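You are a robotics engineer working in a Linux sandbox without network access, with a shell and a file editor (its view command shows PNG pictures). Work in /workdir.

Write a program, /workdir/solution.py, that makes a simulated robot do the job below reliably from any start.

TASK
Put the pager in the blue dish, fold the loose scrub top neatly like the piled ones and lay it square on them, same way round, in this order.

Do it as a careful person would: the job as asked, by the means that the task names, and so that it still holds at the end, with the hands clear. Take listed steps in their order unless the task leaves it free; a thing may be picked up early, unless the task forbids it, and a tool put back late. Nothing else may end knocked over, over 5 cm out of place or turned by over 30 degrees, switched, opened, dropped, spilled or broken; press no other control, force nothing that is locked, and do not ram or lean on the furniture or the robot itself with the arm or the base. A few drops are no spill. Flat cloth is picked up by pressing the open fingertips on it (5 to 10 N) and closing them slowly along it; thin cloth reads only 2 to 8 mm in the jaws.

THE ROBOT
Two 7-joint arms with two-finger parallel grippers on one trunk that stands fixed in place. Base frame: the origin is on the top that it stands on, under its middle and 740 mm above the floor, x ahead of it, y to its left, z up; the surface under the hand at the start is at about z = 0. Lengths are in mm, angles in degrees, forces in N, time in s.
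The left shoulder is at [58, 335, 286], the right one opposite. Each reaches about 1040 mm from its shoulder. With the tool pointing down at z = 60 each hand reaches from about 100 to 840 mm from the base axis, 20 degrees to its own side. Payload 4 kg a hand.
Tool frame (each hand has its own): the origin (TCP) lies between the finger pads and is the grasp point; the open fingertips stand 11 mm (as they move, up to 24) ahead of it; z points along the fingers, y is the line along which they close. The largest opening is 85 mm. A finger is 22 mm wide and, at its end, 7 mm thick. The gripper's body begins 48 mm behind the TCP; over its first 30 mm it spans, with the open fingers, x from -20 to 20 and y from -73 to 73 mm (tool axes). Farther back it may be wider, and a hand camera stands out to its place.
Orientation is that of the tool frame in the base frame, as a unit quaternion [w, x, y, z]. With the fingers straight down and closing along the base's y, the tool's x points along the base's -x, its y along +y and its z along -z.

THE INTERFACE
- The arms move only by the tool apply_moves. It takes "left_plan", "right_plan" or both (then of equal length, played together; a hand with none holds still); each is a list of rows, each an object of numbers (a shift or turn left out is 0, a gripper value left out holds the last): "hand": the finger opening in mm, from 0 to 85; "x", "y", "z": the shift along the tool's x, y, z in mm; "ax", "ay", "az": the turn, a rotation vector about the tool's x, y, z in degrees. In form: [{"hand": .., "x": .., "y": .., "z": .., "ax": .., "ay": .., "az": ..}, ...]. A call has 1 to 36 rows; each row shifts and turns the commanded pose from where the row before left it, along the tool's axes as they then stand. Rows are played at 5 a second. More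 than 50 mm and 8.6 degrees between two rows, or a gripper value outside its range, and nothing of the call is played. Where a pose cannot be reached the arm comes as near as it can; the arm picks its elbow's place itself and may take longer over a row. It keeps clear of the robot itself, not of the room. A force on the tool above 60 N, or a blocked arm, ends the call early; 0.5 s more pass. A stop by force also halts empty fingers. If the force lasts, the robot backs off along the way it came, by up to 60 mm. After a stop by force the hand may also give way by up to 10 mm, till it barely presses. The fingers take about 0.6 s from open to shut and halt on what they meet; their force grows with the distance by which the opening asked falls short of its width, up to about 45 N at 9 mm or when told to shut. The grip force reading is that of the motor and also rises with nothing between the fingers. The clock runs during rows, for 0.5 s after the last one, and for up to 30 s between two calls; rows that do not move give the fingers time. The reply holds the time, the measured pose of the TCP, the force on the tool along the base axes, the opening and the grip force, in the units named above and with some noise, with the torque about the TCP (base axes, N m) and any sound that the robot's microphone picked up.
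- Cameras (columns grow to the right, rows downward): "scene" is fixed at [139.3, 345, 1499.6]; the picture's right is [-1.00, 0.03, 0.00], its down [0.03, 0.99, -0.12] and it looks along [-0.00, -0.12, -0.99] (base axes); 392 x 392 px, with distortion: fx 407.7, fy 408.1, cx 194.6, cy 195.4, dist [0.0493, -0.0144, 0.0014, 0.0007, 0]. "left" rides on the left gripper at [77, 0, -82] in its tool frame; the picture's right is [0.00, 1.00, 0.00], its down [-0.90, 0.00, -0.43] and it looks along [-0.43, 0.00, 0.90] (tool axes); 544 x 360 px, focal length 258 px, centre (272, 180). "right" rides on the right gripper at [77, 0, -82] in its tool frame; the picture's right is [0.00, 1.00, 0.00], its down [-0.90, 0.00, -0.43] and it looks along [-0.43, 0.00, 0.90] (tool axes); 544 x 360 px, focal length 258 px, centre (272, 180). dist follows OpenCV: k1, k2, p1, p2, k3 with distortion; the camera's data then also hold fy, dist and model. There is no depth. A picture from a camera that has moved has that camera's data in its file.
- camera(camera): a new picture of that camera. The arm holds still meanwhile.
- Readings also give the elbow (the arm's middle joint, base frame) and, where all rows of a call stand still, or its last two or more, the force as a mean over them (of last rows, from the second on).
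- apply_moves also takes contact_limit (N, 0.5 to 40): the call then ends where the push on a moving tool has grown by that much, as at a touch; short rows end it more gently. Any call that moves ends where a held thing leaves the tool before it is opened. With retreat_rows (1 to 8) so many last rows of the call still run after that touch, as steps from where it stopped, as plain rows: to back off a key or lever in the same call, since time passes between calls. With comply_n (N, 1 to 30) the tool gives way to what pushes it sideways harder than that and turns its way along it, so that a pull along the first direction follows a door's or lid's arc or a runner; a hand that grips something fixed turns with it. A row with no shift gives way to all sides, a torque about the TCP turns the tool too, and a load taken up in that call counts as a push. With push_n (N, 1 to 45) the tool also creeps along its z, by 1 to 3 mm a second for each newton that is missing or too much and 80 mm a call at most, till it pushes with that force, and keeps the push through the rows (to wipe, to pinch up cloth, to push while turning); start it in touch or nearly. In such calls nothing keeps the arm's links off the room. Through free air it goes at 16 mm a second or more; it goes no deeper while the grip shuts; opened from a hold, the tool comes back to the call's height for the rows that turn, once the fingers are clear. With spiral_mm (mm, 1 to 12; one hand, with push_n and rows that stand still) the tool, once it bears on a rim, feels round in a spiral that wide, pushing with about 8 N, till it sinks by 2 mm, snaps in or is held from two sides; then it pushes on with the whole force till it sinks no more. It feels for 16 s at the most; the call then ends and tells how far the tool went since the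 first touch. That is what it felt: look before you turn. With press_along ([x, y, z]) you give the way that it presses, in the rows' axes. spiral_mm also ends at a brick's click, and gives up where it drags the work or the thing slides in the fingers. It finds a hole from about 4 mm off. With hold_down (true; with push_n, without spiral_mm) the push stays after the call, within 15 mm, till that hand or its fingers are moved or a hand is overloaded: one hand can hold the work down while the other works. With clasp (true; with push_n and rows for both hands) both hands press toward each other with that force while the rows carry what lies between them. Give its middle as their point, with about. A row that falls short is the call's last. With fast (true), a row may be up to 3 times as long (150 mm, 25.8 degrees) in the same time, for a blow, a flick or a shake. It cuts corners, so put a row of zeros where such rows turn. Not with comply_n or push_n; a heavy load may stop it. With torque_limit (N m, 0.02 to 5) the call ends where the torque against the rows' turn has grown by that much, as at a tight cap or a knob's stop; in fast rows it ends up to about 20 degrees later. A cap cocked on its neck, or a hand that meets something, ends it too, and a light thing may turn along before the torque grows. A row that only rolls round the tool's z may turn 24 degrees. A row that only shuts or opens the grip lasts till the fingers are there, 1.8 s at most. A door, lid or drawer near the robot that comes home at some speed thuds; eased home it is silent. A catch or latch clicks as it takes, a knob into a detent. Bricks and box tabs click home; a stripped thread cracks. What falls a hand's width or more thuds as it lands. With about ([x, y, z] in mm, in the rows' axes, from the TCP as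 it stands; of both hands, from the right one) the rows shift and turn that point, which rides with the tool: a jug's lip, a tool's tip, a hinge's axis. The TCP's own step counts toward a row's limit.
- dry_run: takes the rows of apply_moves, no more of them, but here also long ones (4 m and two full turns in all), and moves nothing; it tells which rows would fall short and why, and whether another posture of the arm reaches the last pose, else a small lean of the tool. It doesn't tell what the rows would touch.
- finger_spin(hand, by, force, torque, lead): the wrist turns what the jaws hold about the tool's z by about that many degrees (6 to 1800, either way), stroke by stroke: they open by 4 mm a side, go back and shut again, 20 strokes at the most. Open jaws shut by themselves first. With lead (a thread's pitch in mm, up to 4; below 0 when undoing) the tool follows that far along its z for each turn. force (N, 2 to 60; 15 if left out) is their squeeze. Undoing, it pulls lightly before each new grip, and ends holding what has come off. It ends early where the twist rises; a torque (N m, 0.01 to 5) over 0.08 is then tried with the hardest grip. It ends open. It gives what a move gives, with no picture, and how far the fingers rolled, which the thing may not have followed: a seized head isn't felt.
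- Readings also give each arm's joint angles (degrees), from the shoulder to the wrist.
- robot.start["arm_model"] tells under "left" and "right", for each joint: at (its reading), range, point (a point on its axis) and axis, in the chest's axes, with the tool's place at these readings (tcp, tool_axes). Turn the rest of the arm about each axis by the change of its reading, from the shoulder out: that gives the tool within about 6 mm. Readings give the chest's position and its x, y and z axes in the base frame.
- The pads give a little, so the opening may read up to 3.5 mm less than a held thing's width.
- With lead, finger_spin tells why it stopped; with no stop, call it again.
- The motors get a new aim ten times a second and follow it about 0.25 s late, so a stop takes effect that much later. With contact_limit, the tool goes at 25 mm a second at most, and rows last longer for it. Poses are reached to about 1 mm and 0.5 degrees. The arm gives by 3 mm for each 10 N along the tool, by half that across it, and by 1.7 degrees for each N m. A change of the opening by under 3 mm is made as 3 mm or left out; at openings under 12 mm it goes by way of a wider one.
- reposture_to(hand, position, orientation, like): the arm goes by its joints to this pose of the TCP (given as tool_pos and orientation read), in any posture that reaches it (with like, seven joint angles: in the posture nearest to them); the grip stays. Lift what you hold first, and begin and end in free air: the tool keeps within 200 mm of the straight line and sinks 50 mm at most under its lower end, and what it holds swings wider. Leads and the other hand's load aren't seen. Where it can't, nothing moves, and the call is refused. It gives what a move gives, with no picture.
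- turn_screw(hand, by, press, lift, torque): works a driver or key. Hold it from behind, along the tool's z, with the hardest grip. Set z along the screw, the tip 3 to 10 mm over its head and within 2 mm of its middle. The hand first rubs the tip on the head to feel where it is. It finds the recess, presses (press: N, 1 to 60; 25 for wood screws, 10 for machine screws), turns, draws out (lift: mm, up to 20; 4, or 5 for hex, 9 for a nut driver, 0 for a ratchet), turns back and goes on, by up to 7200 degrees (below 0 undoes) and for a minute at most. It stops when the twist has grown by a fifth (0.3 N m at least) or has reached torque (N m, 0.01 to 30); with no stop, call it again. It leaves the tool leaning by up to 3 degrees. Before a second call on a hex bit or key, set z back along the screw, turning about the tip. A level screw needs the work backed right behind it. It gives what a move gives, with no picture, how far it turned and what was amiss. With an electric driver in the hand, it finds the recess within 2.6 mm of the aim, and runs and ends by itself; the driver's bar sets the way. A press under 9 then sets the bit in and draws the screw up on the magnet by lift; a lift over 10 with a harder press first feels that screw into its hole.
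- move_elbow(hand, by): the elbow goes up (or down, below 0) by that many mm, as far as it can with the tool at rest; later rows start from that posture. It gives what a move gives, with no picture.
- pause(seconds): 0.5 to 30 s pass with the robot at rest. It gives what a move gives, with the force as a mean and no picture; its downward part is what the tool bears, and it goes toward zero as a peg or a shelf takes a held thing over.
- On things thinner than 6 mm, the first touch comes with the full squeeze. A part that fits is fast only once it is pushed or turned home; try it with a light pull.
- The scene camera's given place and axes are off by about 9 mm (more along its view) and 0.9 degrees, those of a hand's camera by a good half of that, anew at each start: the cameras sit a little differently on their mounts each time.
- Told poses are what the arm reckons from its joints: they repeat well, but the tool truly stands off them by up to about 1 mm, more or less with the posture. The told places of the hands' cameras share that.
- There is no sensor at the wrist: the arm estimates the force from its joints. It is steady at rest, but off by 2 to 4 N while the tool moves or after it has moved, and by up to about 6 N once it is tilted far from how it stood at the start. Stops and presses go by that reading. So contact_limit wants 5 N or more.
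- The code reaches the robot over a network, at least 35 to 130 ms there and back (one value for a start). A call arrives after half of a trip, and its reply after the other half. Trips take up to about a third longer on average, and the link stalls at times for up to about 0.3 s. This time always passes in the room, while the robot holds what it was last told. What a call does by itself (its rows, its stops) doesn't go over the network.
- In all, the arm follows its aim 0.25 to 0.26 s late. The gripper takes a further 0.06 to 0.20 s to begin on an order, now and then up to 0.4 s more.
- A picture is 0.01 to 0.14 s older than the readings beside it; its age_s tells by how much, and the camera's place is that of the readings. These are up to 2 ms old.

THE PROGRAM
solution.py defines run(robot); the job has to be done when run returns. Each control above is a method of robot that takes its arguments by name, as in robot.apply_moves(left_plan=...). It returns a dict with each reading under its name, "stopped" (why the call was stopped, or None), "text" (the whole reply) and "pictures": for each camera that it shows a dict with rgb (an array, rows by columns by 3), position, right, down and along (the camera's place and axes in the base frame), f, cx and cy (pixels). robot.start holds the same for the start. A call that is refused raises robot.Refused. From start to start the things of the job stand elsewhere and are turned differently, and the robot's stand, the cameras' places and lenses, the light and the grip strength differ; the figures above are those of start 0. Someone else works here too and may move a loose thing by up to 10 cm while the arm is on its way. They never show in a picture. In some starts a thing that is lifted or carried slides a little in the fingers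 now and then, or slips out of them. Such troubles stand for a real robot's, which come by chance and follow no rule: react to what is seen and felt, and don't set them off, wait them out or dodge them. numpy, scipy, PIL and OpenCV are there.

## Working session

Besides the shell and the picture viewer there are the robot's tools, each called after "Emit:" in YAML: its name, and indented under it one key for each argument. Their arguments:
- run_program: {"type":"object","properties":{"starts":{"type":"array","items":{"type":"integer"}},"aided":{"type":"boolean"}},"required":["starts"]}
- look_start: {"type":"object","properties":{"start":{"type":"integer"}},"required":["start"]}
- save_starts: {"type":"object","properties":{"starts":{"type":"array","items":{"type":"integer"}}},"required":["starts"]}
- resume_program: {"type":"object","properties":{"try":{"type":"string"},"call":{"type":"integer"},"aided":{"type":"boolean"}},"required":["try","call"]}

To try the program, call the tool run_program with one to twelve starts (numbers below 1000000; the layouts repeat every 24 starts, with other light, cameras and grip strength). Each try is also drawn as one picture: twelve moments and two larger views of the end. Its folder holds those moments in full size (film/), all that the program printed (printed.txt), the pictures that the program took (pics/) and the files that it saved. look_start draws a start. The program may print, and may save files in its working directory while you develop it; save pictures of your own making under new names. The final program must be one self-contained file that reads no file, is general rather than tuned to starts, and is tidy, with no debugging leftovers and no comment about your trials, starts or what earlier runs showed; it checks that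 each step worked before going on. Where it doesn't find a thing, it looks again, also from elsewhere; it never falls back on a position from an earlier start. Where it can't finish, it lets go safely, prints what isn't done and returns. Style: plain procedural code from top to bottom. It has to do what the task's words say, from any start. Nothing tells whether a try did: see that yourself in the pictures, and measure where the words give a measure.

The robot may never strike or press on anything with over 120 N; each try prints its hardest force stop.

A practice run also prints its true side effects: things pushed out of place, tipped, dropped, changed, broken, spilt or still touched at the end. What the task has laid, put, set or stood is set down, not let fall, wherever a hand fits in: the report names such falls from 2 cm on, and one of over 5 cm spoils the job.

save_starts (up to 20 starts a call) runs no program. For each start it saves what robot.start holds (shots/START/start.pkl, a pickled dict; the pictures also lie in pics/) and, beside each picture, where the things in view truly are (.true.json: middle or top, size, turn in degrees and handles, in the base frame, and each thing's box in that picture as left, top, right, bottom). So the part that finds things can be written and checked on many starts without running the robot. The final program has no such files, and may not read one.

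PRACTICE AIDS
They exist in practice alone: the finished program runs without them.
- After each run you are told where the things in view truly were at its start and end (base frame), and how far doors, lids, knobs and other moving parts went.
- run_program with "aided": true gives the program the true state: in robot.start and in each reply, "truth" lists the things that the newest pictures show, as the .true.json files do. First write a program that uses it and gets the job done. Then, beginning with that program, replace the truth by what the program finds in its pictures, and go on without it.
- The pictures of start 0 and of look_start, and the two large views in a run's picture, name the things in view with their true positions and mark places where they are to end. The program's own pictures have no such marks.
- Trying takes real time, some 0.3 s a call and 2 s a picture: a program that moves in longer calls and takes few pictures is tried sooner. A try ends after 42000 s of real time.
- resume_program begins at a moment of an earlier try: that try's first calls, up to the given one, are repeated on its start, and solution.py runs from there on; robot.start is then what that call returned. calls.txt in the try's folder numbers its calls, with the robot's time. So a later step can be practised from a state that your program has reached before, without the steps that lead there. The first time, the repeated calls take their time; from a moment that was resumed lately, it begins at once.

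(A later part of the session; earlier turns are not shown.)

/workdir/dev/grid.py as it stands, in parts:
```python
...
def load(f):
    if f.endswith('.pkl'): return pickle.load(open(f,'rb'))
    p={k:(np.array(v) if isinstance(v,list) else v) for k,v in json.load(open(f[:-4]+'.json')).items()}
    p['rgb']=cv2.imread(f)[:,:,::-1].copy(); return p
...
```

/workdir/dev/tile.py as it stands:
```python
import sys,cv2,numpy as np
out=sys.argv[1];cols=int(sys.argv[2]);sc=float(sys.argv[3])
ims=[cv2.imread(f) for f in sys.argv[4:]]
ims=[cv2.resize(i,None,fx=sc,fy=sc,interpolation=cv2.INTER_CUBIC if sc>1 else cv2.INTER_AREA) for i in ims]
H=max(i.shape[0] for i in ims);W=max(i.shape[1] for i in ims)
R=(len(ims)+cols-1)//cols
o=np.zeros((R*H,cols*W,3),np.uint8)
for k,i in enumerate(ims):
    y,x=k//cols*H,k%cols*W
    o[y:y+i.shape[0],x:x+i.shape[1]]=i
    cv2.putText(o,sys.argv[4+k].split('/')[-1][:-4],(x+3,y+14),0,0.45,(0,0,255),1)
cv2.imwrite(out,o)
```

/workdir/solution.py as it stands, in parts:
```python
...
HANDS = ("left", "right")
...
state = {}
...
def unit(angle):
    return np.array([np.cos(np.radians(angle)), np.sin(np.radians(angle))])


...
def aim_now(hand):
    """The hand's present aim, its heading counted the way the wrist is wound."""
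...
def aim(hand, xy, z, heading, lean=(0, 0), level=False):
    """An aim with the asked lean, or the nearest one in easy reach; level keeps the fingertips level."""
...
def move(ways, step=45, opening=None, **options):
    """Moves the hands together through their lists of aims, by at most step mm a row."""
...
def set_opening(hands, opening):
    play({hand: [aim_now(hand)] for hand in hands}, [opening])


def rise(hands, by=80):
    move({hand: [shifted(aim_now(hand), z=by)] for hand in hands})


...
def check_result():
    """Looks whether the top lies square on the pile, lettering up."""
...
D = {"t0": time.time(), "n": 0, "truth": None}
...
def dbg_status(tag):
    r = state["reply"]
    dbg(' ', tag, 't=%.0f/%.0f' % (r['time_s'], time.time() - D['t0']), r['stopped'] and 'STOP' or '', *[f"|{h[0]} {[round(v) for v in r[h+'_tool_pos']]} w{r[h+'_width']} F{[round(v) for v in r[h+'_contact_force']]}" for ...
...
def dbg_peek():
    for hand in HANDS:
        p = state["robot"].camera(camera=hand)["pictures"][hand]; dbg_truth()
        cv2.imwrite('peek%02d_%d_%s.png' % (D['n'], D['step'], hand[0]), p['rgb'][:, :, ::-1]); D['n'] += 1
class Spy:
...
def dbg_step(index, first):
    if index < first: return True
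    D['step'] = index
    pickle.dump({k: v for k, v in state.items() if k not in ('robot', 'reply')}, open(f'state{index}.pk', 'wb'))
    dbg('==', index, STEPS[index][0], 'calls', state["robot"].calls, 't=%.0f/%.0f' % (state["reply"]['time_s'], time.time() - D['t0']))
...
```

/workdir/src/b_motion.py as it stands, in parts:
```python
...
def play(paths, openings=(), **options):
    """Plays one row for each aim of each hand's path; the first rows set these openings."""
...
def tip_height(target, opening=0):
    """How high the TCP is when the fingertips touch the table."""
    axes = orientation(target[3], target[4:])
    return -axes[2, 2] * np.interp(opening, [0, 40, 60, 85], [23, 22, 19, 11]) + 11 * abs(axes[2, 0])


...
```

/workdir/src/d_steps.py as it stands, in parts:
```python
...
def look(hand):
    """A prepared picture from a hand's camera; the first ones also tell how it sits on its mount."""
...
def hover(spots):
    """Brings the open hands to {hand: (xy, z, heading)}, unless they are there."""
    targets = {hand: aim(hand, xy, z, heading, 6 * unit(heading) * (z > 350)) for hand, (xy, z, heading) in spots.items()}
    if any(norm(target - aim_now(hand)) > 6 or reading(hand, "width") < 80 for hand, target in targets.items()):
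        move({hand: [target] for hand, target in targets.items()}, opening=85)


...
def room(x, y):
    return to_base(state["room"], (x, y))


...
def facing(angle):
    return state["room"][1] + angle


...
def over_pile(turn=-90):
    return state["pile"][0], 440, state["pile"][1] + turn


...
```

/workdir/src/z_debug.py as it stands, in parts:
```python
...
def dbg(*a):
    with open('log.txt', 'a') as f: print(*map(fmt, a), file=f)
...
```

View /workdir/dev/t.png

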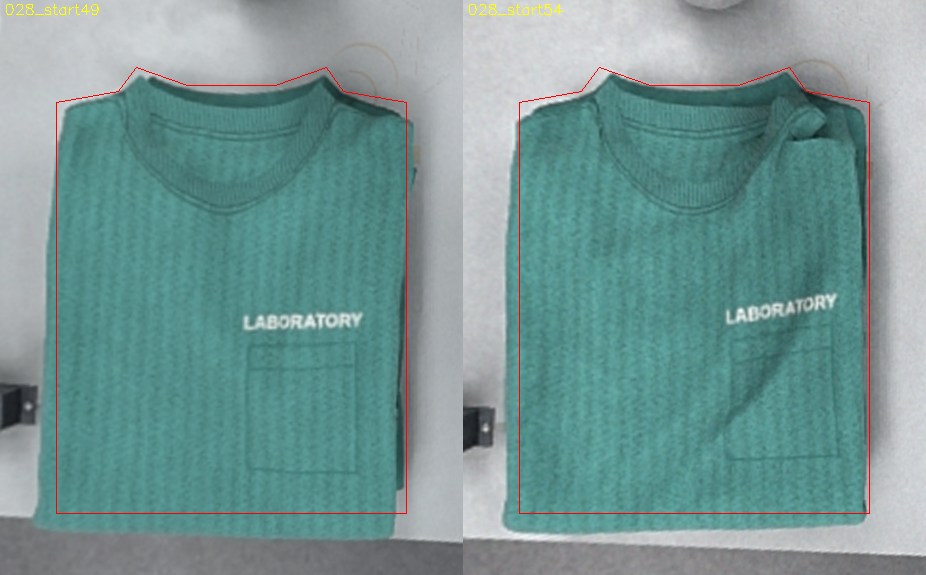

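```bash
cd /workdir; ls runs/028_start54 | tr '\n' ' '; echo; python3 dev/tile.py dev/t.png 2 1.0 runs/028_start54/peek*_8_*.png runs/028_start49/peek*_8_*.png
```

```text
calls.txt film film.png log.txt look00_0_l.pkl look01_0_r.pkl look02_0_l.pkl look03_0_r.pkl look04_1_l.pkl look05_1_l.pkl look06_1_l.pkl look07_1_l.pkl look08_2_r.pkl look09_3_l.pkl look10_3_r.pkl look11_4_l.pkl look12_4_r.pkl look13_5_l.pkl look14_5_r.pkl look15_6_l.pkl look16_6_r.pkl look19_6_l.pkl look20_6_r.pkl look21_6_l.pkl look22_8_r.pkl look23_8_r.pkl look24_8_l.pkl look25_8_l.pkl look26_8_r.pkl look31_9_r.pkl look32_9_r.pkl look33_9_r.pkl peek17_6_l.png peek18_6_r.png peek27_8_l.png peek28_8_r.png peek29_8_l.png peek30_8_r.png pics printed.txt solution.py state0.pk state1.pk state2.pk state3.pk state4.pk state5.pk state6.pk state7.pk state8.pk state9.pk 
```

View /workdir/dev/t.png

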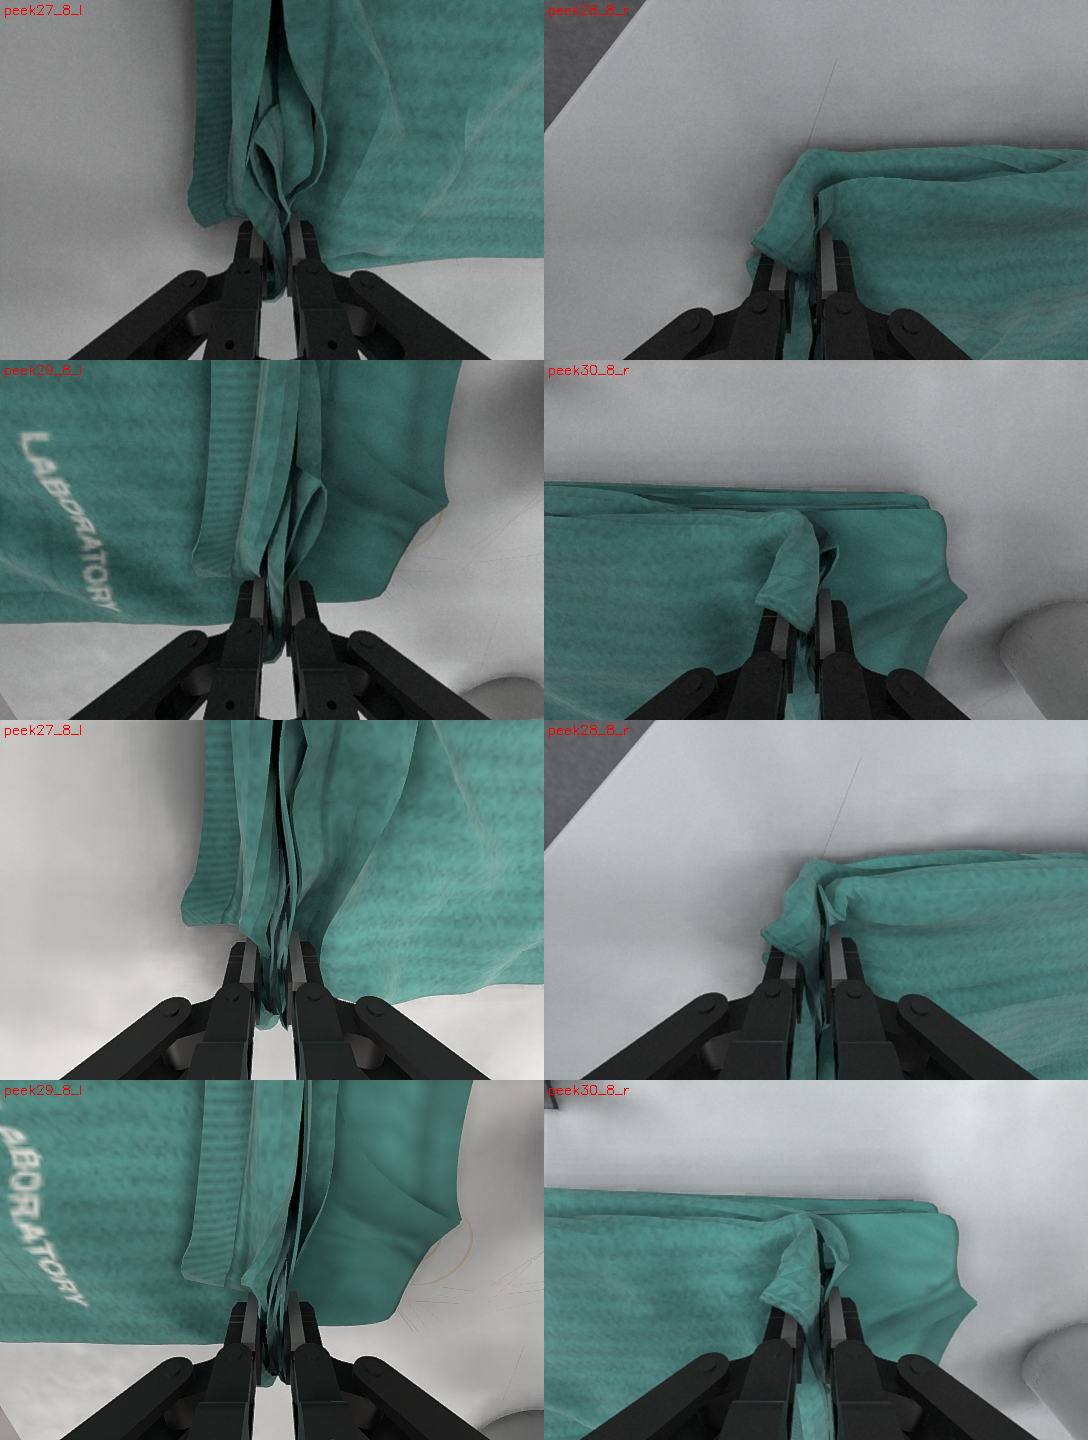

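```bash
cd /workdir; cat dev/endview.py; python3 - <<'E'
import pickle,cv2,numpy as np
ims=[]
for n,box in (('look31_9_r',None),('look33_9_r',None)):
    p=pickle.load(open(f'runs/028_start54/{n}.pkl','rb'))[0]
    ims.append(p['rgb'][:,:,::-1])
cv2.imwrite('/tmp/a.png',np.hstack(ims))
E
ls runs/028_start54/film; python3 dev/tile.py dev/t.png 1 1.0 /tmp/a.png
```

```text
"""endview.py RUN.. -> dev/t.png: last look of each run in the pile's frame, with the pile's box"""
exec(open('/workdir/dev/off.py').read())
import re
ims=[]
for run in sys.argv[1:]:
    st=pickle.load(open(f'/workdir/runs/{run}/state9.pk','rb')); pile=st['pile']
    f=sorted(glob.glob(f'/workdir/runs/{run}/look*_9_*.pkl'))[int(os.environ.get('K',-1))]; p=lookpic(f)
    res=float(os.environ.get('RES',.8))
    X,Y=np.meshgrid(np.arange(230,-230,-res),np.arange(185,-185,-res),indexing='ij')
    cells=to_base(pile,np.stack([X,Y],-1)); z=st['pile height']+12
    px=project(p,np.concatenate([cells,np.full(X.shape+(1,),float(z))],-1)).astype('f4')
    im=cv2.remap(p['rgb'],px[...,0],px[...,1],cv2.INTER_CUBIC).astype('f4'); im=np.clip(im*140/np.median(p['rgb'][...,1][p['cloth']>.5]),0,255).astype('u1')[...,::-1].copy()
    pts=np.array([[(185-y)/res,(230-x)/res] for x,y in PILE_OUTLINE]).astype('i4'); cv2.polylines(im,[pts],False,(0,0,255),1)
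    cv2.putText(im,run,(4,14),0,.5,(0,255,255),1); ims.append(im)
n=int(os.environ.get('C',3)); ims+=[ims[0]*0]*(-len(ims)%min(n,len(ims)))
cv2.imwrite('/workdir/dev/t.png',np.vstack([np.hstack(ims[i:i+n]) for i in range(0,len(ims),n)]))
00_0s.png
01_11s.png
02_39s.png
03_49s.png
04_62s.png
05_89s.png
06_102s.png
07_133s.png
08_155s.png
09_176s.png
10_214s.png
11_236s.png
```

View /workdir/runs/028_start54/film.png

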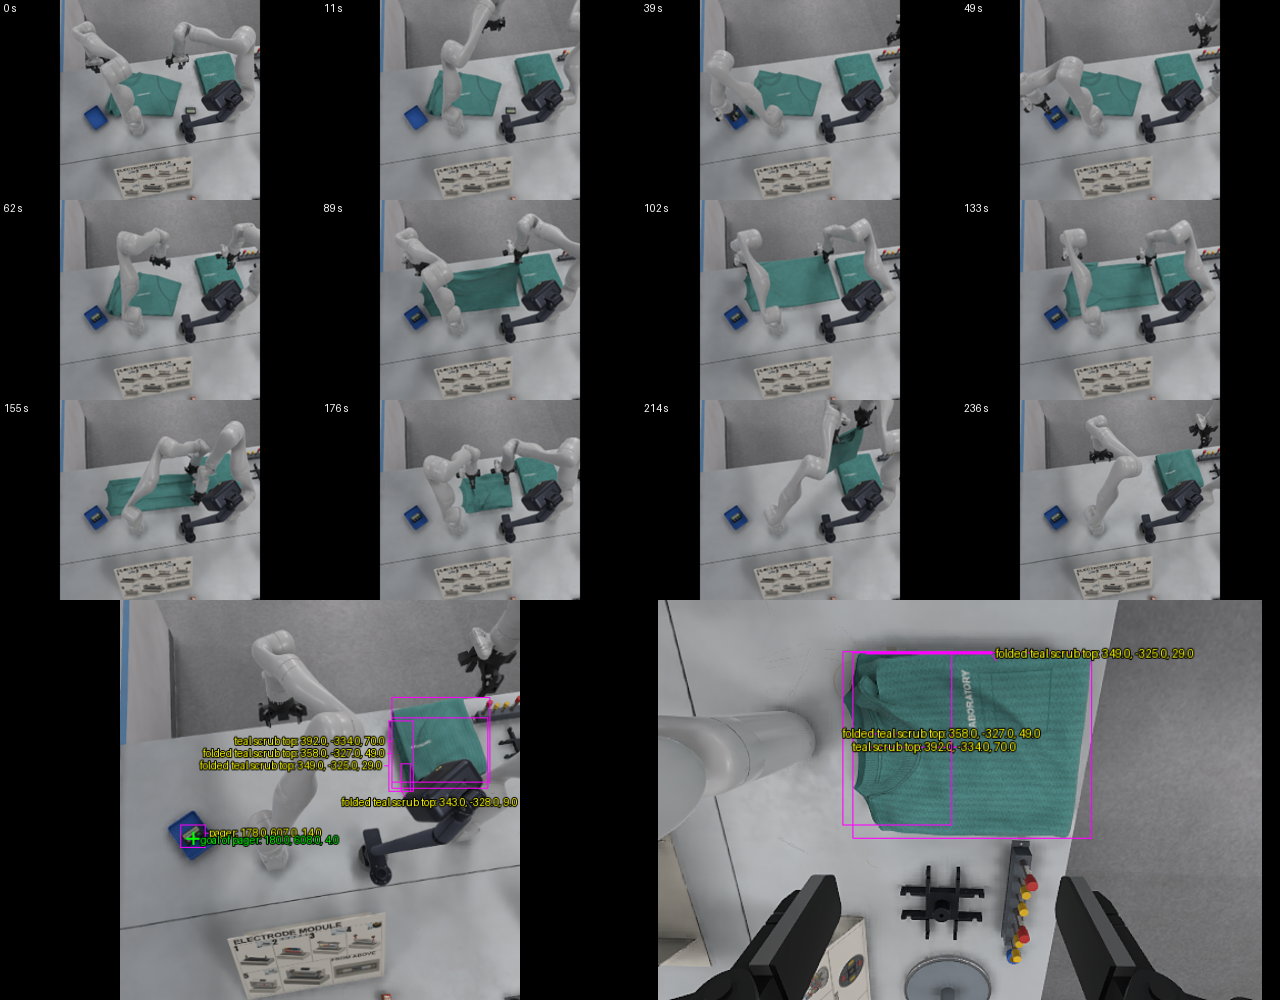

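```bash
cd /workdir; python3 - <<'E'
import pickle,cv2,numpy as np
ims=[]
p=pickle.load(open('runs/028_start54/look33_9_r.pkl','rb'))[0]['rgb'][:,:,::-1]
a=cv2.resize(p[35:135,160:280],None,fx=5,fy=5,interpolation=cv2.INTER_CUBIC)
p=pickle.load(open('runs/028_start54/look32_9_r.pkl','rb'))[0]['rgb'][:,:,::-1]
b=cv2.resize(p,None,fx=500/360,fy=500/360,interpolation=cv2.INTER_CUBIC)
cv2.imwrite('dev/t.png',np.clip(np.hstack([a,b])*1.4,0,255))
E
```

```text
[ WARN:0@0.089] global loadsave.cpp:1063 imwrite_ Unsupported depth image for selected encoder is fallbacked to CV_8U.
```

View /workdir/dev/t.png

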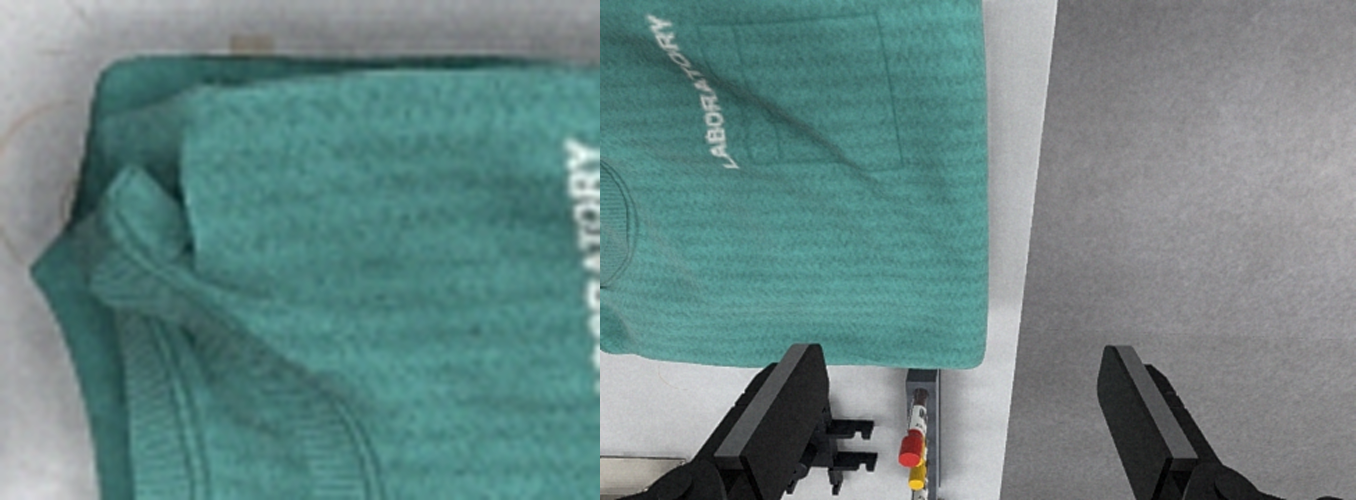

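```bash
cd /workdir; tail -16 runs/028_start54/calls.txt | cut -c1-150; sed -n '/== 8/,$p' runs/028_start54/log.txt | grep carried; cat dev/off.py | head -30
```

```text
94 207.1 s camera
95 207.1 s camera
96 210.5 s apply_moves
97 213.6 s apply_moves
98 220.0 s apply_moves
99 220.1 s camera
100 220.2 s camera
101 222.5 s apply_moves
102 225.1 s apply_moves
103 226.1 s apply_moves
104 231.6 s apply_moves
105 231.7 s camera
106 233.6 s apply_moves
107 233.6 s camera
108 235.6 s apply_moves
109 235.6 s camera
  carried t=210/2283  |l [219, 84, 430] w8.0 F[1, 0, -1] |r [372, -54, 429] w8.0 F[-1, 2, -1]
  carried t=214/2359  |l [380, -55, 456] w8.0 F[2, 0, -2] |r [467, -246, 454] w8.0 F[0, 2, -1]
  carried t=220/2560  |l [283, -224, 107] w8.0 F[3, -1, 1] |r [288, -429, 106] w8.0 F[4, 4, 3]
"""offline helpers: load saved pictures through the program's own vision"""
import sys,json,glob,pickle,numpy as np,cv2,os
np.set_printoptions(precision=1,suppress=True,linewidth=200)
for f in sorted(glob.glob('/workdir/src/[a-z]_*.py')): exec(compile(open(f).read(),f,'exec'))
TC=np.array([[0,1,0],[-.9026,0,-.4305],[-.4305,0,.9026]]).T
def raw(f):
    if f.endswith('.pkl'): return pickle.load(open(f,'rb'))
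    p={k:(np.array(v) if isinstance(v,list) else v) for k,v in json.load(open(f[:-4]+'.json')).items()}
    p['rgb']=cv2.imread(f)[:,:,::-1].copy(); return p
def cam_axes(p): return np.stack([p['right'],p['down'],p['along']],1)
def mount(start,hand):
    p=start['pictures'][hand]; q=start[hand+'_orientation']; R=Rotation.from_quat([*q[1:],q[0]]).as_matrix()
    return R.T@(p['position']-np.array(start[hand+'_tool_pos'])),R.T@cam_axes(p)
def tool_of(p,m=(np.array([77,0,-82.]),TC)):
    R=cam_axes(p)@np.linalg.inv(m[1]); return p['position']-R@m[0],R
SURVEYS=[192,29,30,32,34,36,38,46,75,39,40,43]
def survey_pics(s,fix=True):
    out=[]
    for n in ('004_left','005_right'):
        p=raw(f'/workdir/runs/021_start{s}/pics/{n}.png'); pose=tool_of(p); p0=raw(f'/workdir/runs/021_start{s}/pics/000{n[3:]}.png'); e=mount_error(p0,tool_of(p0),85.2); e2=mount_error(p,pose,85.2)
        q=prepare(p,pose,85.2,e if fix else np.zeros(4)); q['e']=e; q['e2']=e2; q['pose']=pose; out.append(q)
    return out
def truth(s):
    D={}
    for f in glob.glob(f'/workdir/shots/{s%24}/pics/*.true.json'):
        T=json.load(open(f)); T=T if isinstance(T,list) else T.get('things',T)
        for t in T: D[t['name']+(str(int(t['centre'][2])) if t['name'].startswith('folded') else '')]=t
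    return D
def dbg(*a): print(*map(fmt,a))
def lookpic(f):
```

```bash
cd /workdir; cat > dev/exp.sh <<'E'
#!/bin/bash
# exp.sh file : sources + experiment file -> solution.py
cd /workdir; cat src/[a-z]_*.py "$1" > solution.py; python3 -m py_compile solution.py && echo built
E
chmod +x dev/exp.sh
cat > dev/x_rel1.py <<'E'

def run(robot):
    state.update(pickle.load(open('/workdir/runs/028_start54/state9.pk', 'rb')))
    state["robot"] = Spy(robot); state["reply"] = robot.pause(seconds=0.5); D['step'] = 8
    pile = state["pile"]
    set_opening(HANDS, 36); dbg_peek()
    now = {h: aim_now(h) for h in HANDS}
    for d in (20, 40, 60, 80, 94):
        move({h: [aim(h, now[h][:2] + d * unit(pile[1]), now[h][2] - 2 - 12 * d / 94, now[h][3], now[h][4:])] for h in HANDS}, 15)
        dbg_status(str(d)); dbg_peek()
    rise(HANDS, 70); dbg_peek()
    dbg_step(9, 0); check_result()
E
dev/exp.sh dev/x_rel1.py
```

```text
built
```

Emit:
resume_program:
  try: "028_start54"
  call: 100
  aided: true

```text
start 54: the program ran to its end; ended at 240 s after 28 calls; force stops 0; side effects: none; picture: runs/029_start54/film.png
truly, at the start (base frame, mm): pager middle [127.0, -61.0, 10.0], turned 81.0 degrees; dish top [180.0, 608.0, 4.0], turned 120.0 degrees; teal scrub top middle [301.0, 279.0, 7.0], its own corners (two of the hem, then the upper outer ends) [[549.0, 418.0, 2.0], [353.0, -38.0, 2.0], [370.0, -26.0, 5.0], [251.0, 339.0, 9.0]], the middle of its top edge [485.0, 340.0, 6.0], 49% lying open; folded teal scrub top middle [358.0, -327.0, 49.0], turned 92.0 degrees; folded teal scrub top middle [349.0, -325.0, 29.0], turned 93.0 degrees; blue dish middle [180.0, 608.0, 13.0], turned 120.0 degrees; folded teal scrub top middle [343.0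, -328.0, 9.0], turned 90.0 degrees
truly, at the end (base frame, mm): pager middle [178.0, 607.0, 14.0], turned -60.0 degrees; dish top [180.0, 608.0, 4.0], turned 120.0 degrees; teal scrub top middle [392.0, -334.0, 70.0], its own corners (two of the hem, then the upper outer ends) [[274.0, -406.0, 67.0], [242.0, -277.0, 64.0], [344.0, -382.0, 76.0], [307.0, -396.0, 69.0]], the middle of its top edge [212.0, -324.0, 60.0], 29% lying open; folded teal scrub top middle [358.0, -327.0, 49.0], turned 92.0 degrees; folded teal scrub top middle [349.0, -325.0, 29.0], turned 93.0 degrees; folded teal scrub top middle [343.0, -328.0, 9.0], turned 90.0 degrees
```

```bash
cd /workdir; cat runs/029_start54/log.txt | cut -c1-170 | grep -v TRUE; python3 dev/tile.py dev/t.png 3 0.85 runs/028_start54/peek29_8_l.png runs/029_start54/peek*_l.png
```

```text
  20 t=225/2325  |l [262, -224, 100] w36.0 F[2, 1, 1] |r [268, -430, 101] w36.0 F[1, 0, 1]
  40 t=226/2354  |l [242, -227, 99] w36.0 F[1, 1, -1] |r [249, -430, 99] w36.0 F[2, 2, 2]
  60 t=227/2383  |l [222, -227, 95] w36.0 F[1, 0, 0] |r [227, -431, 96] w36.0 F[1, 2, 1]
  80 t=228/2409  |l [202, -228, 94] w36.0 F[1, 1, -2] |r [209, -430, 94] w36.0 F[0, 1, 2]
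  94 t=229/2429  |l [188, -228, 92] w36.0 F[0, 1, 0] |r [195, -432, 91] w36.0 F[1, 1, 0]
== 9 checking that it lies square calls 21 t=230/2449
lettering [-17.3 -68.7] 9.04
```

View /workdir/dev/t.png

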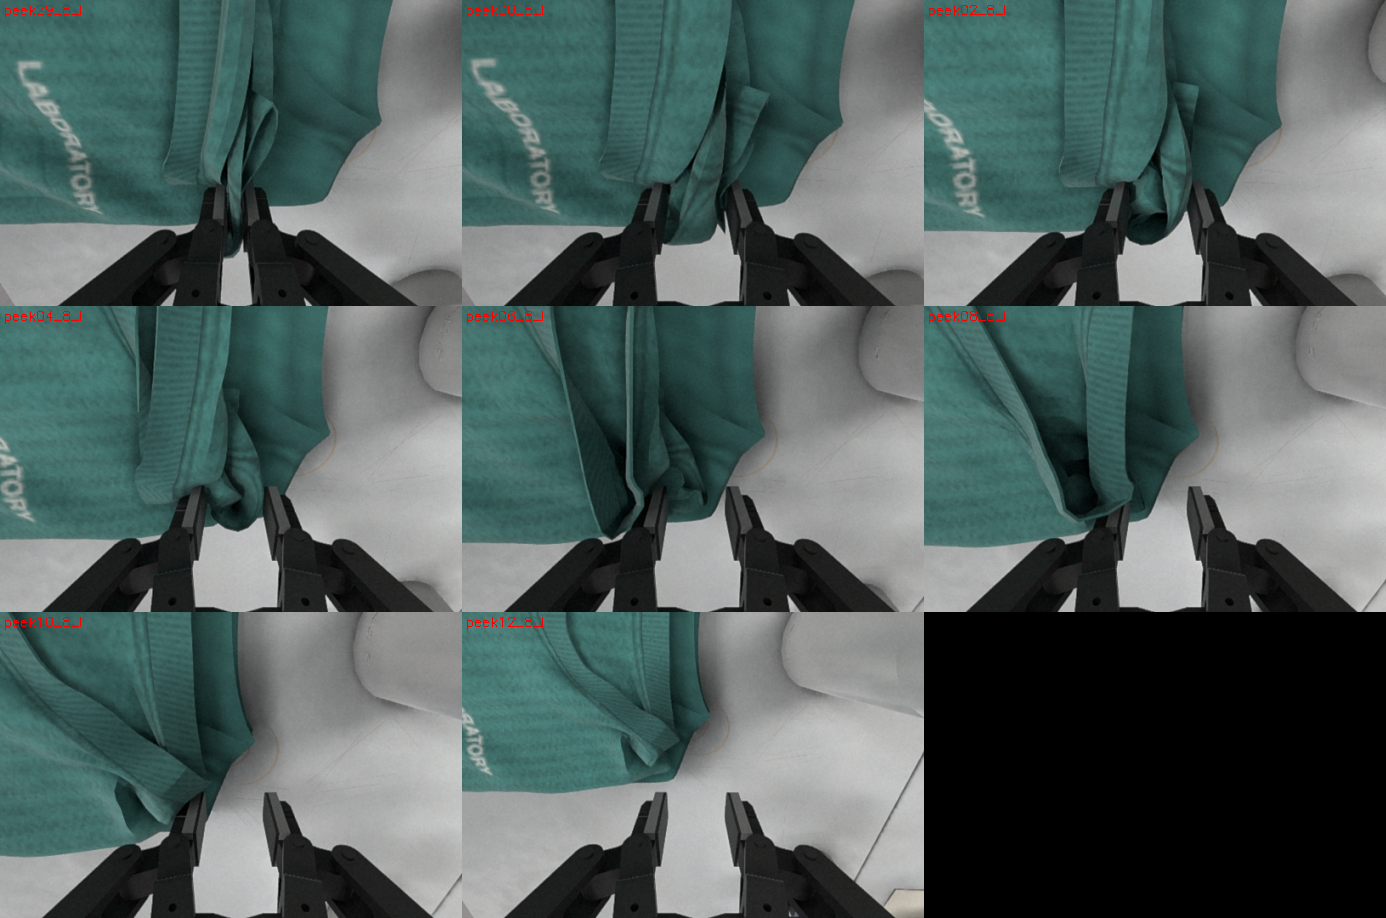

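```bash
cd /workdir; cat > dev/x_rel2.py <<'E'

def run(robot):
    state.update(pickle.load(open('/workdir/runs/028_start54/state9.pk', 'rb')))
    state["robot"] = Spy(robot); state["reply"] = robot.pause(seconds=0.5); D['step'] = 8
    pile = state["pile"]; OP = 80
    now = {h: aim_now(h) for h in HANDS}
    def at(h, d, z, op):
        return aim(h, now[h][:2] + (d + (op - 36) / 2) * unit(pile[1]), now[h][2] - z + tip_height(now[h], op) - 22, now[h][3], now[h][4:])
    ops = [22, 36, 50, 65, 80, 80, 80]
    play({h: [now[h]] * 2 + [at(h, 0, 0, op) for op in ops[1:]] for h in HANDS}, [ops[0]] + ops); dbg_status('open'); dbg_peek()
    for d in (20, 40, 60, 80):
        move({h: [at(h, d, 2 + 12 * d / 94, OP)] for h in HANDS}, 15)
        dbg_status(str(d)); dbg_peek()
    rise(HANDS, 70); dbg_peek()
    dbg_step(9, 0); check_result()
E
dev/exp.sh dev/x_rel2.py
```

```text
built
```

Emit:
resume_program:
  try: "028_start54"
  call: 100
  aided: true

```text
start 54: the program ran to its end; ended at 242 s after 25 calls; force stops 0; side effects: none; picture: runs/030_start54/film.png
truly, at the start (base frame, mm): pager middle [127.0, -61.0, 10.0], turned 81.0 degrees; dish top [180.0, 608.0, 4.0], turned 120.0 degrees; teal scrub top middle [301.0, 279.0, 7.0], its own corners (two of the hem, then the upper outer ends) [[549.0, 418.0, 2.0], [353.0, -38.0, 2.0], [370.0, -26.0, 5.0], [251.0, 339.0, 9.0]], the middle of its top edge [485.0, 340.0, 6.0], 49% lying open; folded teal scrub top middle [358.0, -327.0, 49.0], turned 92.0 degrees; folded teal scrub top middle [349.0, -325.0, 29.0], turned 93.0 degrees; blue dish middle [180.0, 608.0, 13.0], turned 120.0 degrees; folded teal scrub top middle [343.0, -328.0, 9.0], turned 90.0 degrees
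truly, at the end (base frame, mm): pager middle [178.0, 607.0, 14.0], turned -60.0 degrees; dish top [180.0, 608.0, 4.0], turned 120.0 degrees; teal scrub top middle [380.0, -335.0, 71.0], its own corners (two of the hem, then the upper outer ends) [[269.0, -404.0, 68.0], [241.0, -278.0, 63.0], [328.0, -383.0, 84.0], [296.0, -399.0, 70.0]], the middle of its top edge [242.0, -326.0, 76.0], 28% lying open; folded teal scrub top middle [358.0, -327.0, 49.0], turned 92.0 degrees; folded teal scrub top middle [349.0, -325.0, 29.0], turned 93.0 degrees; folded teal scrub top middle [343.0, -328.0, 9.0], turned 90.0 degrees
```

```bash
cd /workdir; R=$(ls runs | tail -1); cat runs/$R/log.txt | cut -c1-170; python3 dev/endview.py $R; cp dev/t.png /tmp/e.png; python3 dev/tile.py dev/t.png 3 0.85 runs/$R/peek*_l.png; python3 -c "
import cv2,numpy as np
a=cv2.imread('/workdir/dev/t.png');b=cv2.imread('/tmp/e.png');b=cv2.resize(b,None,fx=a.shape[0]/b.shape[0],fy=a.shape[0]/b.shape[0]);cv2.imwrite('/workdir/dev/t.png',np.hstack([a,b[:a.shape[0]]]))"
```

```text
  open t=225/114  |l [260, -225, 95] w80.8 F[1, 0, -2] |r [266, -430, 96] w80.4 F[3, 3, -1]
   TRUE H- (275 -408 68) H+ (243 -276 70) T+ (346 -380 79) T- (308 -396 66) neck (320 -326 92) top 113
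  20 t=226/138  |l [240, -225, 93] w80.8 F[1, 1, -1] |r [246, -431, 92] w80.4 F[1, 2, 2]
   TRUE H- (274 -407 65) H+ (243 -277 69) T+ (345 -382 76) T- (307 -396 67) neck (302 -326 92) top 105
  40 t=227/164  |l [220, -225, 90] w80.8 F[2, 0, 0] |r [227, -430, 90] w80.8 F[2, 1, 2]
   TRUE H- (274 -407 65) H+ (242 -277 70) T+ (342 -382 76) T- (306 -396 69) neck (280 -324 83) top 98
  60 t=228/188  |l [200, -227, 88] w80.8 F[1, 1, 0] |r [206, -433, 87] w80.8 F[3, 2, 3]
   TRUE H- (272 -406 67) H+ (241 -278 64) T+ (335 -383 76) T- (302 -398 71) neck (258 -325 81) top 96
  80 t=230/221  |l [180, -227, 85] w80.8 F[2, 1, -1] |r [188, -434, 86] w81.6 F[4, 1, 8]
   TRUE H- (269 -405 67) H+ (241 -278 64) T+ (327 -384 82) T- (296 -399 70) neck (241 -326 82) top 98
   TRUE H- (269 -404 68) H+ (241 -278 63) T+ (328 -383 84) T- (296 -399 70) neck (242 -326 76) top 117
== 9 checking that it lies square calls 18 t=231/249
lettering [  2.2 -66. ] 5.56
```

View /workdir/dev/t.png

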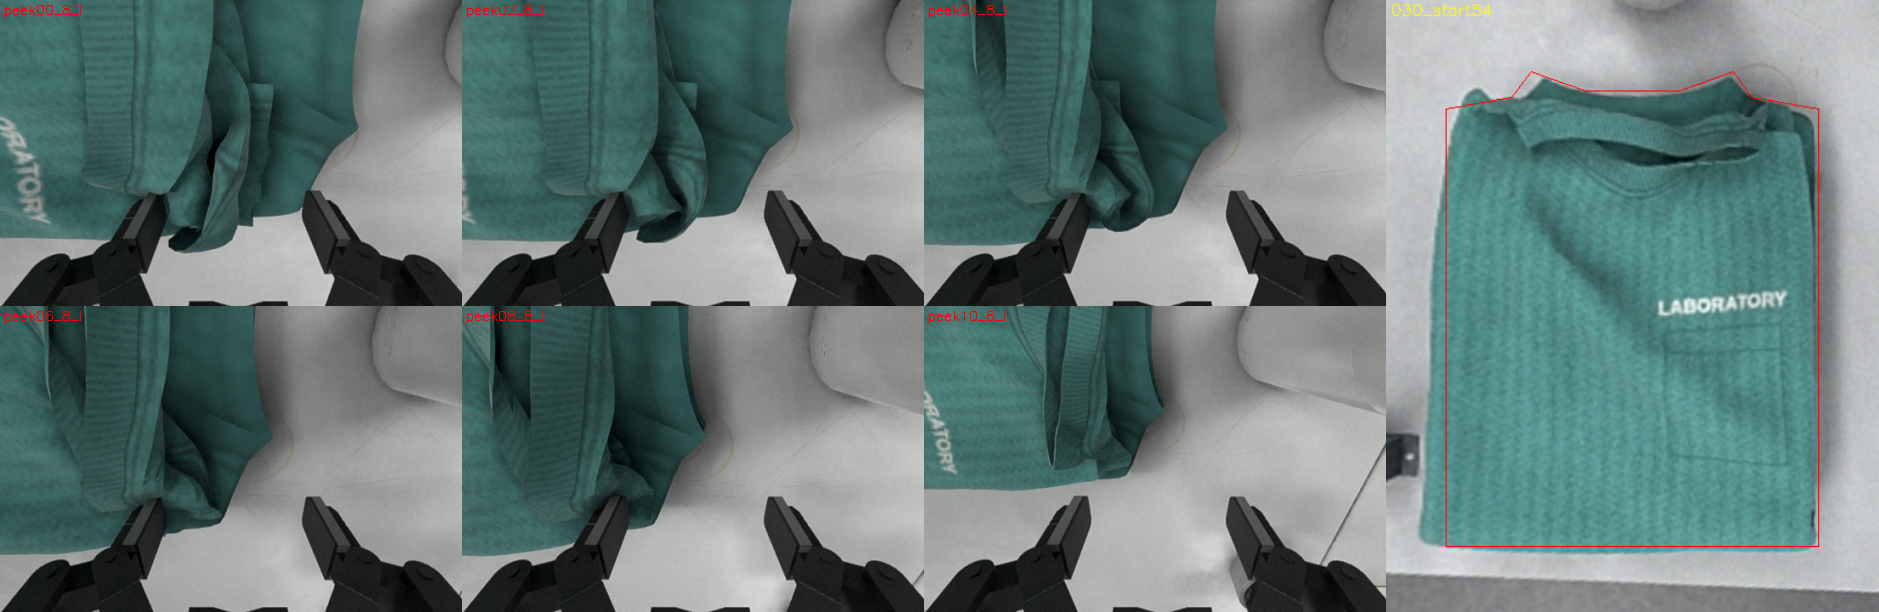

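```bash
cd /workdir
cat > dev/x_rel3.py <<'E'

def variant():
    n = int(open('/workdir/dev/var').read()); open('/workdir/dev/var', 'w').write(str(n + 1)); return n
def quick_end():
    dbg_step(9, 0); pile = state["pile"]
    hover({"left": (room(-200, 400), 300, facing(0)), "right": over_pile()}); look("right")
def run(robot):
    state.update(pickle.load(open('/workdir/runs/028_start54/state9.pk', 'rb')))
    state["robot"] = Spy(robot); state["reply"] = robot.pause(seconds=0.5); D['step'] = 8
    pile = state["pile"]; v = variant(); dbg('variant', v)
    now = {h: aim_now(h) for h in HANDS}; u = unit(pile[1])
    def go(way, step=15):
        move({h: [aim(h, now[h][:2] + d * u, now[h][2] + z, now[h][3], now[h][4:] + l * u) for d, z, l in way] for h in HANDS}, step); dbg_status('go')
    set_opening(HANDS, 36)
    go([[(0, -2, 0), (94, -14, 0), (125, -14, 0), (127, 15, 0)],
        [(0, 12, 0), (50, 12, 0), (90, -6, 0), (120, -10, 0), (122, 15, 0)],
        [(0, 0, 0), (40, 0, 12), (80, -6, 24), (115, -14, 24), (117, 15, 24)],
        [(0, 0, 0), (0, 50, 0)]][v])
    rise(HANDS, 70); quick_end()
E
dev/exp.sh dev/x_rel3.py; echo -n 0 > dev/var
```

```text
builtbash: dev/var: Is a directory
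```

Emit:
resume_program:
  try: "028_start54"
  call: 100
  aided: true

```text
start 54: the program crashed; ended at 221 s after 1 calls; force stops 0; side effects: st top is still touched; picture: runs/031_start54/film.png
truly, at the start (base frame, mm): pager middle [127.0, -61.0, 10.0], turned 81.0 degrees; dish top [180.0, 608.0, 4.0], turned 120.0 degrees; teal scrub top middle [301.0, 279.0, 7.0], its own corners (two of the hem, then the upper outer ends) [[549.0, 418.0, 2.0], [353.0, -38.0, 2.0], [370.0, -26.0, 5.0], [251.0, 339.0, 9.0]], the middle of its top edge [485.0, 340.0, 6.0], 49% lying open; folded teal scrub top middle [358.0, -327.0, 49.0], turned 92.0 degrees; folded teal scrub top middle [349.0, -325.0, 29.0], turned 93.0 degrees; blue dish middle [180.0, 608.0, 13.0], turned 120.0 degrees; folded teal scrub top middle [343.0, -328.0, 9.0], turned 90.0 degrees
truly, at the end (base frame, mm): pager middle [178.0, 607.0, 14.0], turned -60.0 degrees; dish top [180.0, 608.0, 4.0], turned 120.0 degrees; teal scrub top middle [397.0, -333.0, 72.0], its own corners (two of the hem, then the upper outer ends) [[286.0, -404.0, 81.0], [275.0, -272.0, 104.0], [345.0, -381.0, 78.0], [307.0, -396.0, 65.0]], the middle of its top edge [309.0, -326.0, 90.0], 24% lying open; folded teal scrub top middle [358.0, -327.0, 49.0], turned 92.0 degrees; folded teal scrub top middle [349.0, -325.0, 29.0], turned 93.0 degrees; folded teal scrub top middle [343.0, -328.0, 9.0], turned 90.0 degrees; long red sample tube middle [497.0, -545.0, 59.0], turned 90.0 degrees
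Traceback (most recent call last):
  File "solution.py", line 1075, in run
    pile = state["pile"]; v = variant(); dbg('variant', v)
                              ~~~~~~~^^
  File "solution.py", line 1068, in variant
    n = int(open('/workdir/dev/var').read()); open('/workdir/dev/var', 'w').write(str(n + 1)); return n
            ~~~~^^^^^^^^^^^^^^^^^^^^
IsADirectoryError: [Errno 21] Is a directory: '/workdir/dev/var'
```

Emit:
resume_program:
  try: "028_start54"
  call: 100
  aided: true

```text
start 54: the program crashed; ended at 221 s after 1 calls; force stops 0; side effects: st top is still touched; picture: runs/032_start54/film.png
truly, at the start (base frame, mm): pager middle [127.0, -61.0, 10.0], turned 81.0 degrees; dish top [180.0, 608.0, 4.0], turned 120.0 degrees; teal scrub top middle [301.0, 279.0, 7.0], its own corners (two of the hem, then the upper outer ends) [[549.0, 418.0, 2.0], [353.0, -38.0, 2.0], [370.0, -26.0, 5.0], [251.0, 339.0, 9.0]], the middle of its top edge [485.0, 340.0, 6.0], 49% lying open; folded teal scrub top middle [358.0, -327.0, 49.0], turned 92.0 degrees; folded teal scrub top middle [349.0, -325.0, 29.0], turned 93.0 degrees; blue dish middle [180.0, 608.0, 13.0], turned 120.0 degrees; folded teal scrub top middle [343.0, -328.0, 9.0], turned 90.0 degrees
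truly, at the end (base frame, mm): pager middle [178.0, 607.0, 14.0], turned -60.0 degrees; dish top [180.0, 608.0, 4.0], turned 120.0 degrees; teal scrub top middle [397.0, -333.0, 72.0], its own corners (two of the hem, then the upper outer ends) [[286.0, -404.0, 81.0], [275.0, -272.0, 104.0], [345.0, -381.0, 78.0], [307.0, -396.0, 65.0]], the middle of its top edge [309.0, -326.0, 90.0], 24% lying open; folded teal scrub top middle [358.0, -327.0, 49.0], turned 92.0 degrees; folded teal scrub top middle [349.0, -325.0, 29.0], turned 93.0 degrees; folded teal scrub top middle [343.0, -328.0, 9.0], turned 90.0 degrees; long red sample tube middle [497.0, -545.0, 59.0], turned 90.0 degrees
Traceback (most recent call last):
  File "solution.py", line 1075, in run
    pile = state["pile"]; v = variant(); dbg('variant', v)
                              ~~~~~~~^^
  File "solution.py", line 1068, in variant
    n = int(open('/workdir/dev/var').read()); open('/workdir/dev/var', 'w').write(str(n + 1)); return n
            ~~~~^^^^^^^^^^^^^^^^^^^^
IsADirectoryError: [Errno 21] Is a directory: '/workdir/dev/var'
```

Emit:
resume_program:
  try: "028_start54"
  call: 100
  aided: true

```text
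start 54: the program crashed; ended at 221 s after 1 calls; force stops 0; side effects: st top is still touched; picture: runs/033_start54/film.png
truly, at the start (base frame, mm): pager middle [127.0, -61.0, 10.0], turned 81.0 degrees; dish top [180.0, 608.0, 4.0], turned 120.0 degrees; teal scrub top middle [301.0, 279.0, 7.0], its own corners (two of the hem, then the upper outer ends) [[549.0, 418.0, 2.0], [353.0, -38.0, 2.0], [370.0, -26.0, 5.0], [251.0, 339.0, 9.0]], the middle of its top edge [485.0, 340.0, 6.0], 49% lying open; folded teal scrub top middle [358.0, -327.0, 49.0], turned 92.0 degrees; folded teal scrub top middle [349.0, -325.0, 29.0], turned 93.0 degrees; blue dish middle [180.0, 608.0, 13.0], turned 120.0 degrees; folded teal scrub top middle [343.0, -328.0, 9.0], turned 90.0 degrees
truly, at the end (base frame, mm): pager middle [178.0, 607.0, 14.0], turned -60.0 degrees; dish top [180.0, 608.0, 4.0], turned 120.0 degrees; teal scrub top middle [397.0, -333.0, 72.0], its own corners (two of the hem, then the upper outer ends) [[286.0, -404.0, 81.0], [275.0, -272.0, 104.0], [345.0, -381.0, 78.0], [307.0, -396.0, 65.0]], the middle of its top edge [309.0, -326.0, 90.0], 24% lying open; folded teal scrub top middle [358.0, -327.0, 49.0], turned 92.0 degrees; folded teal scrub top middle [349.0, -325.0, 29.0], turned 93.0 degrees; folded teal scrub top middle [343.0, -328.0, 9.0], turned 90.0 degrees; long red sample tube middle [497.0, -545.0, 59.0], turned 90.0 degrees
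Traceback (most recent call last):
  File "solution.py", line 1075, in run
    pile = state["pile"]; v = variant(); dbg('variant', v)
                              ~~~~~~~^^
  File "solution.py", line 1068, in variant
    n = int(open('/workdir/dev/var').read()); open('/workdir/dev/var', 'w').write(str(n + 1)); return n
            ~~~~^^^^^^^^^^^^^^^^^^^^
IsADirectoryError: [Errno 21] Is a directory: '/workdir/dev/var'
```

Emit:
resume_program:
  try: "028_start54"
  call: 100
  aided: true

```text
start 54: the program crashed; ended at 221 s after 1 calls; force stops 0; side effects: st top is still touched; picture: runs/034_start54/film.png
truly, at the start (base frame, mm): pager middle [127.0, -61.0, 10.0], turned 81.0 degrees; dish top [180.0, 608.0, 4.0], turned 120.0 degrees; teal scrub top middle [301.0, 279.0, 7.0], its own corners (two of the hem, then the upper outer ends) [[549.0, 418.0, 2.0], [353.0, -38.0, 2.0], [370.0, -26.0, 5.0], [251.0, 339.0, 9.0]], the middle of its top edge [485.0, 340.0, 6.0], 49% lying open; folded teal scrub top middle [358.0, -327.0, 49.0], turned 92.0 degrees; folded teal scrub top middle [349.0, -325.0, 29.0], turned 93.0 degrees; blue dish middle [180.0, 608.0, 13.0], turned 120.0 degrees; folded teal scrub top middle [343.0, -328.0, 9.0], turned 90.0 degrees
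truly, at the end (base frame, mm): pager middle [178.0, 607.0, 14.0], turned -60.0 degrees; dish top [180.0, 608.0, 4.0], turned 120.0 degrees; teal scrub top middle [397.0, -333.0, 72.0], its own corners (two of the hem, then the upper outer ends) [[286.0, -404.0, 81.0], [275.0, -272.0, 104.0], [345.0, -381.0, 78.0], [307.0, -396.0, 65.0]], the middle of its top edge [309.0, -326.0, 90.0], 24% lying open; folded teal scrub top middle [358.0, -327.0, 49.0], turned 92.0 degrees; folded teal scrub top middle [349.0, -325.0, 29.0], turned 93.0 degrees; folded teal scrub top middle [343.0, -328.0, 9.0], turned 90.0 degrees; long red sample tube middle [497.0, -545.0, 59.0], turned 90.0 degrees
Traceback (most recent call last):
  File "solution.py", line 1075, in run
    pile = state["pile"]; v = variant(); dbg('variant', v)
                              ~~~~~~~^^
  File "solution.py", line 1068, in variant
    n = int(open('/workdir/dev/var').read()); open('/workdir/dev/var', 'w').write(str(n + 1)); return n
            ~~~~^^^^^^^^^^^^^^^^^^^^
IsADirectoryError: [Errno 21] Is a directory: '/workdir/dev/var'
```

```bash
cd /workdir; RS=$(ls runs | tail -4); for R in $RS; do cat runs/$R/log.txt | cut -c1-150 | grep -v "=="; done; C=4 RES=1 python3 dev/endview.py $RS
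```

```text
cat: runs/031_start54/log.txt: No such file or directory
cat: runs/032_start54/log.txt: No such file or directory
cat: runs/033_start54/log.txt: No such file or directory
cat: runs/034_start54/log.txt: No such file or directory
Traceback (most recent call last):
  File "/workdir/dev/endview.py", line 6, in <module>
    st=pickle.load(open(f'/workdir/runs/{run}/state9.pk','rb')); pile=st['pile']
                   ~~~~^^^^^^^^^^^^^^^^^^^^^^^^^^^^^^^^^^^^^^^
FileNotFoundError: [Errno 2] No such file or directory: '/workdir/runs/031_start54/state9.pk'
```

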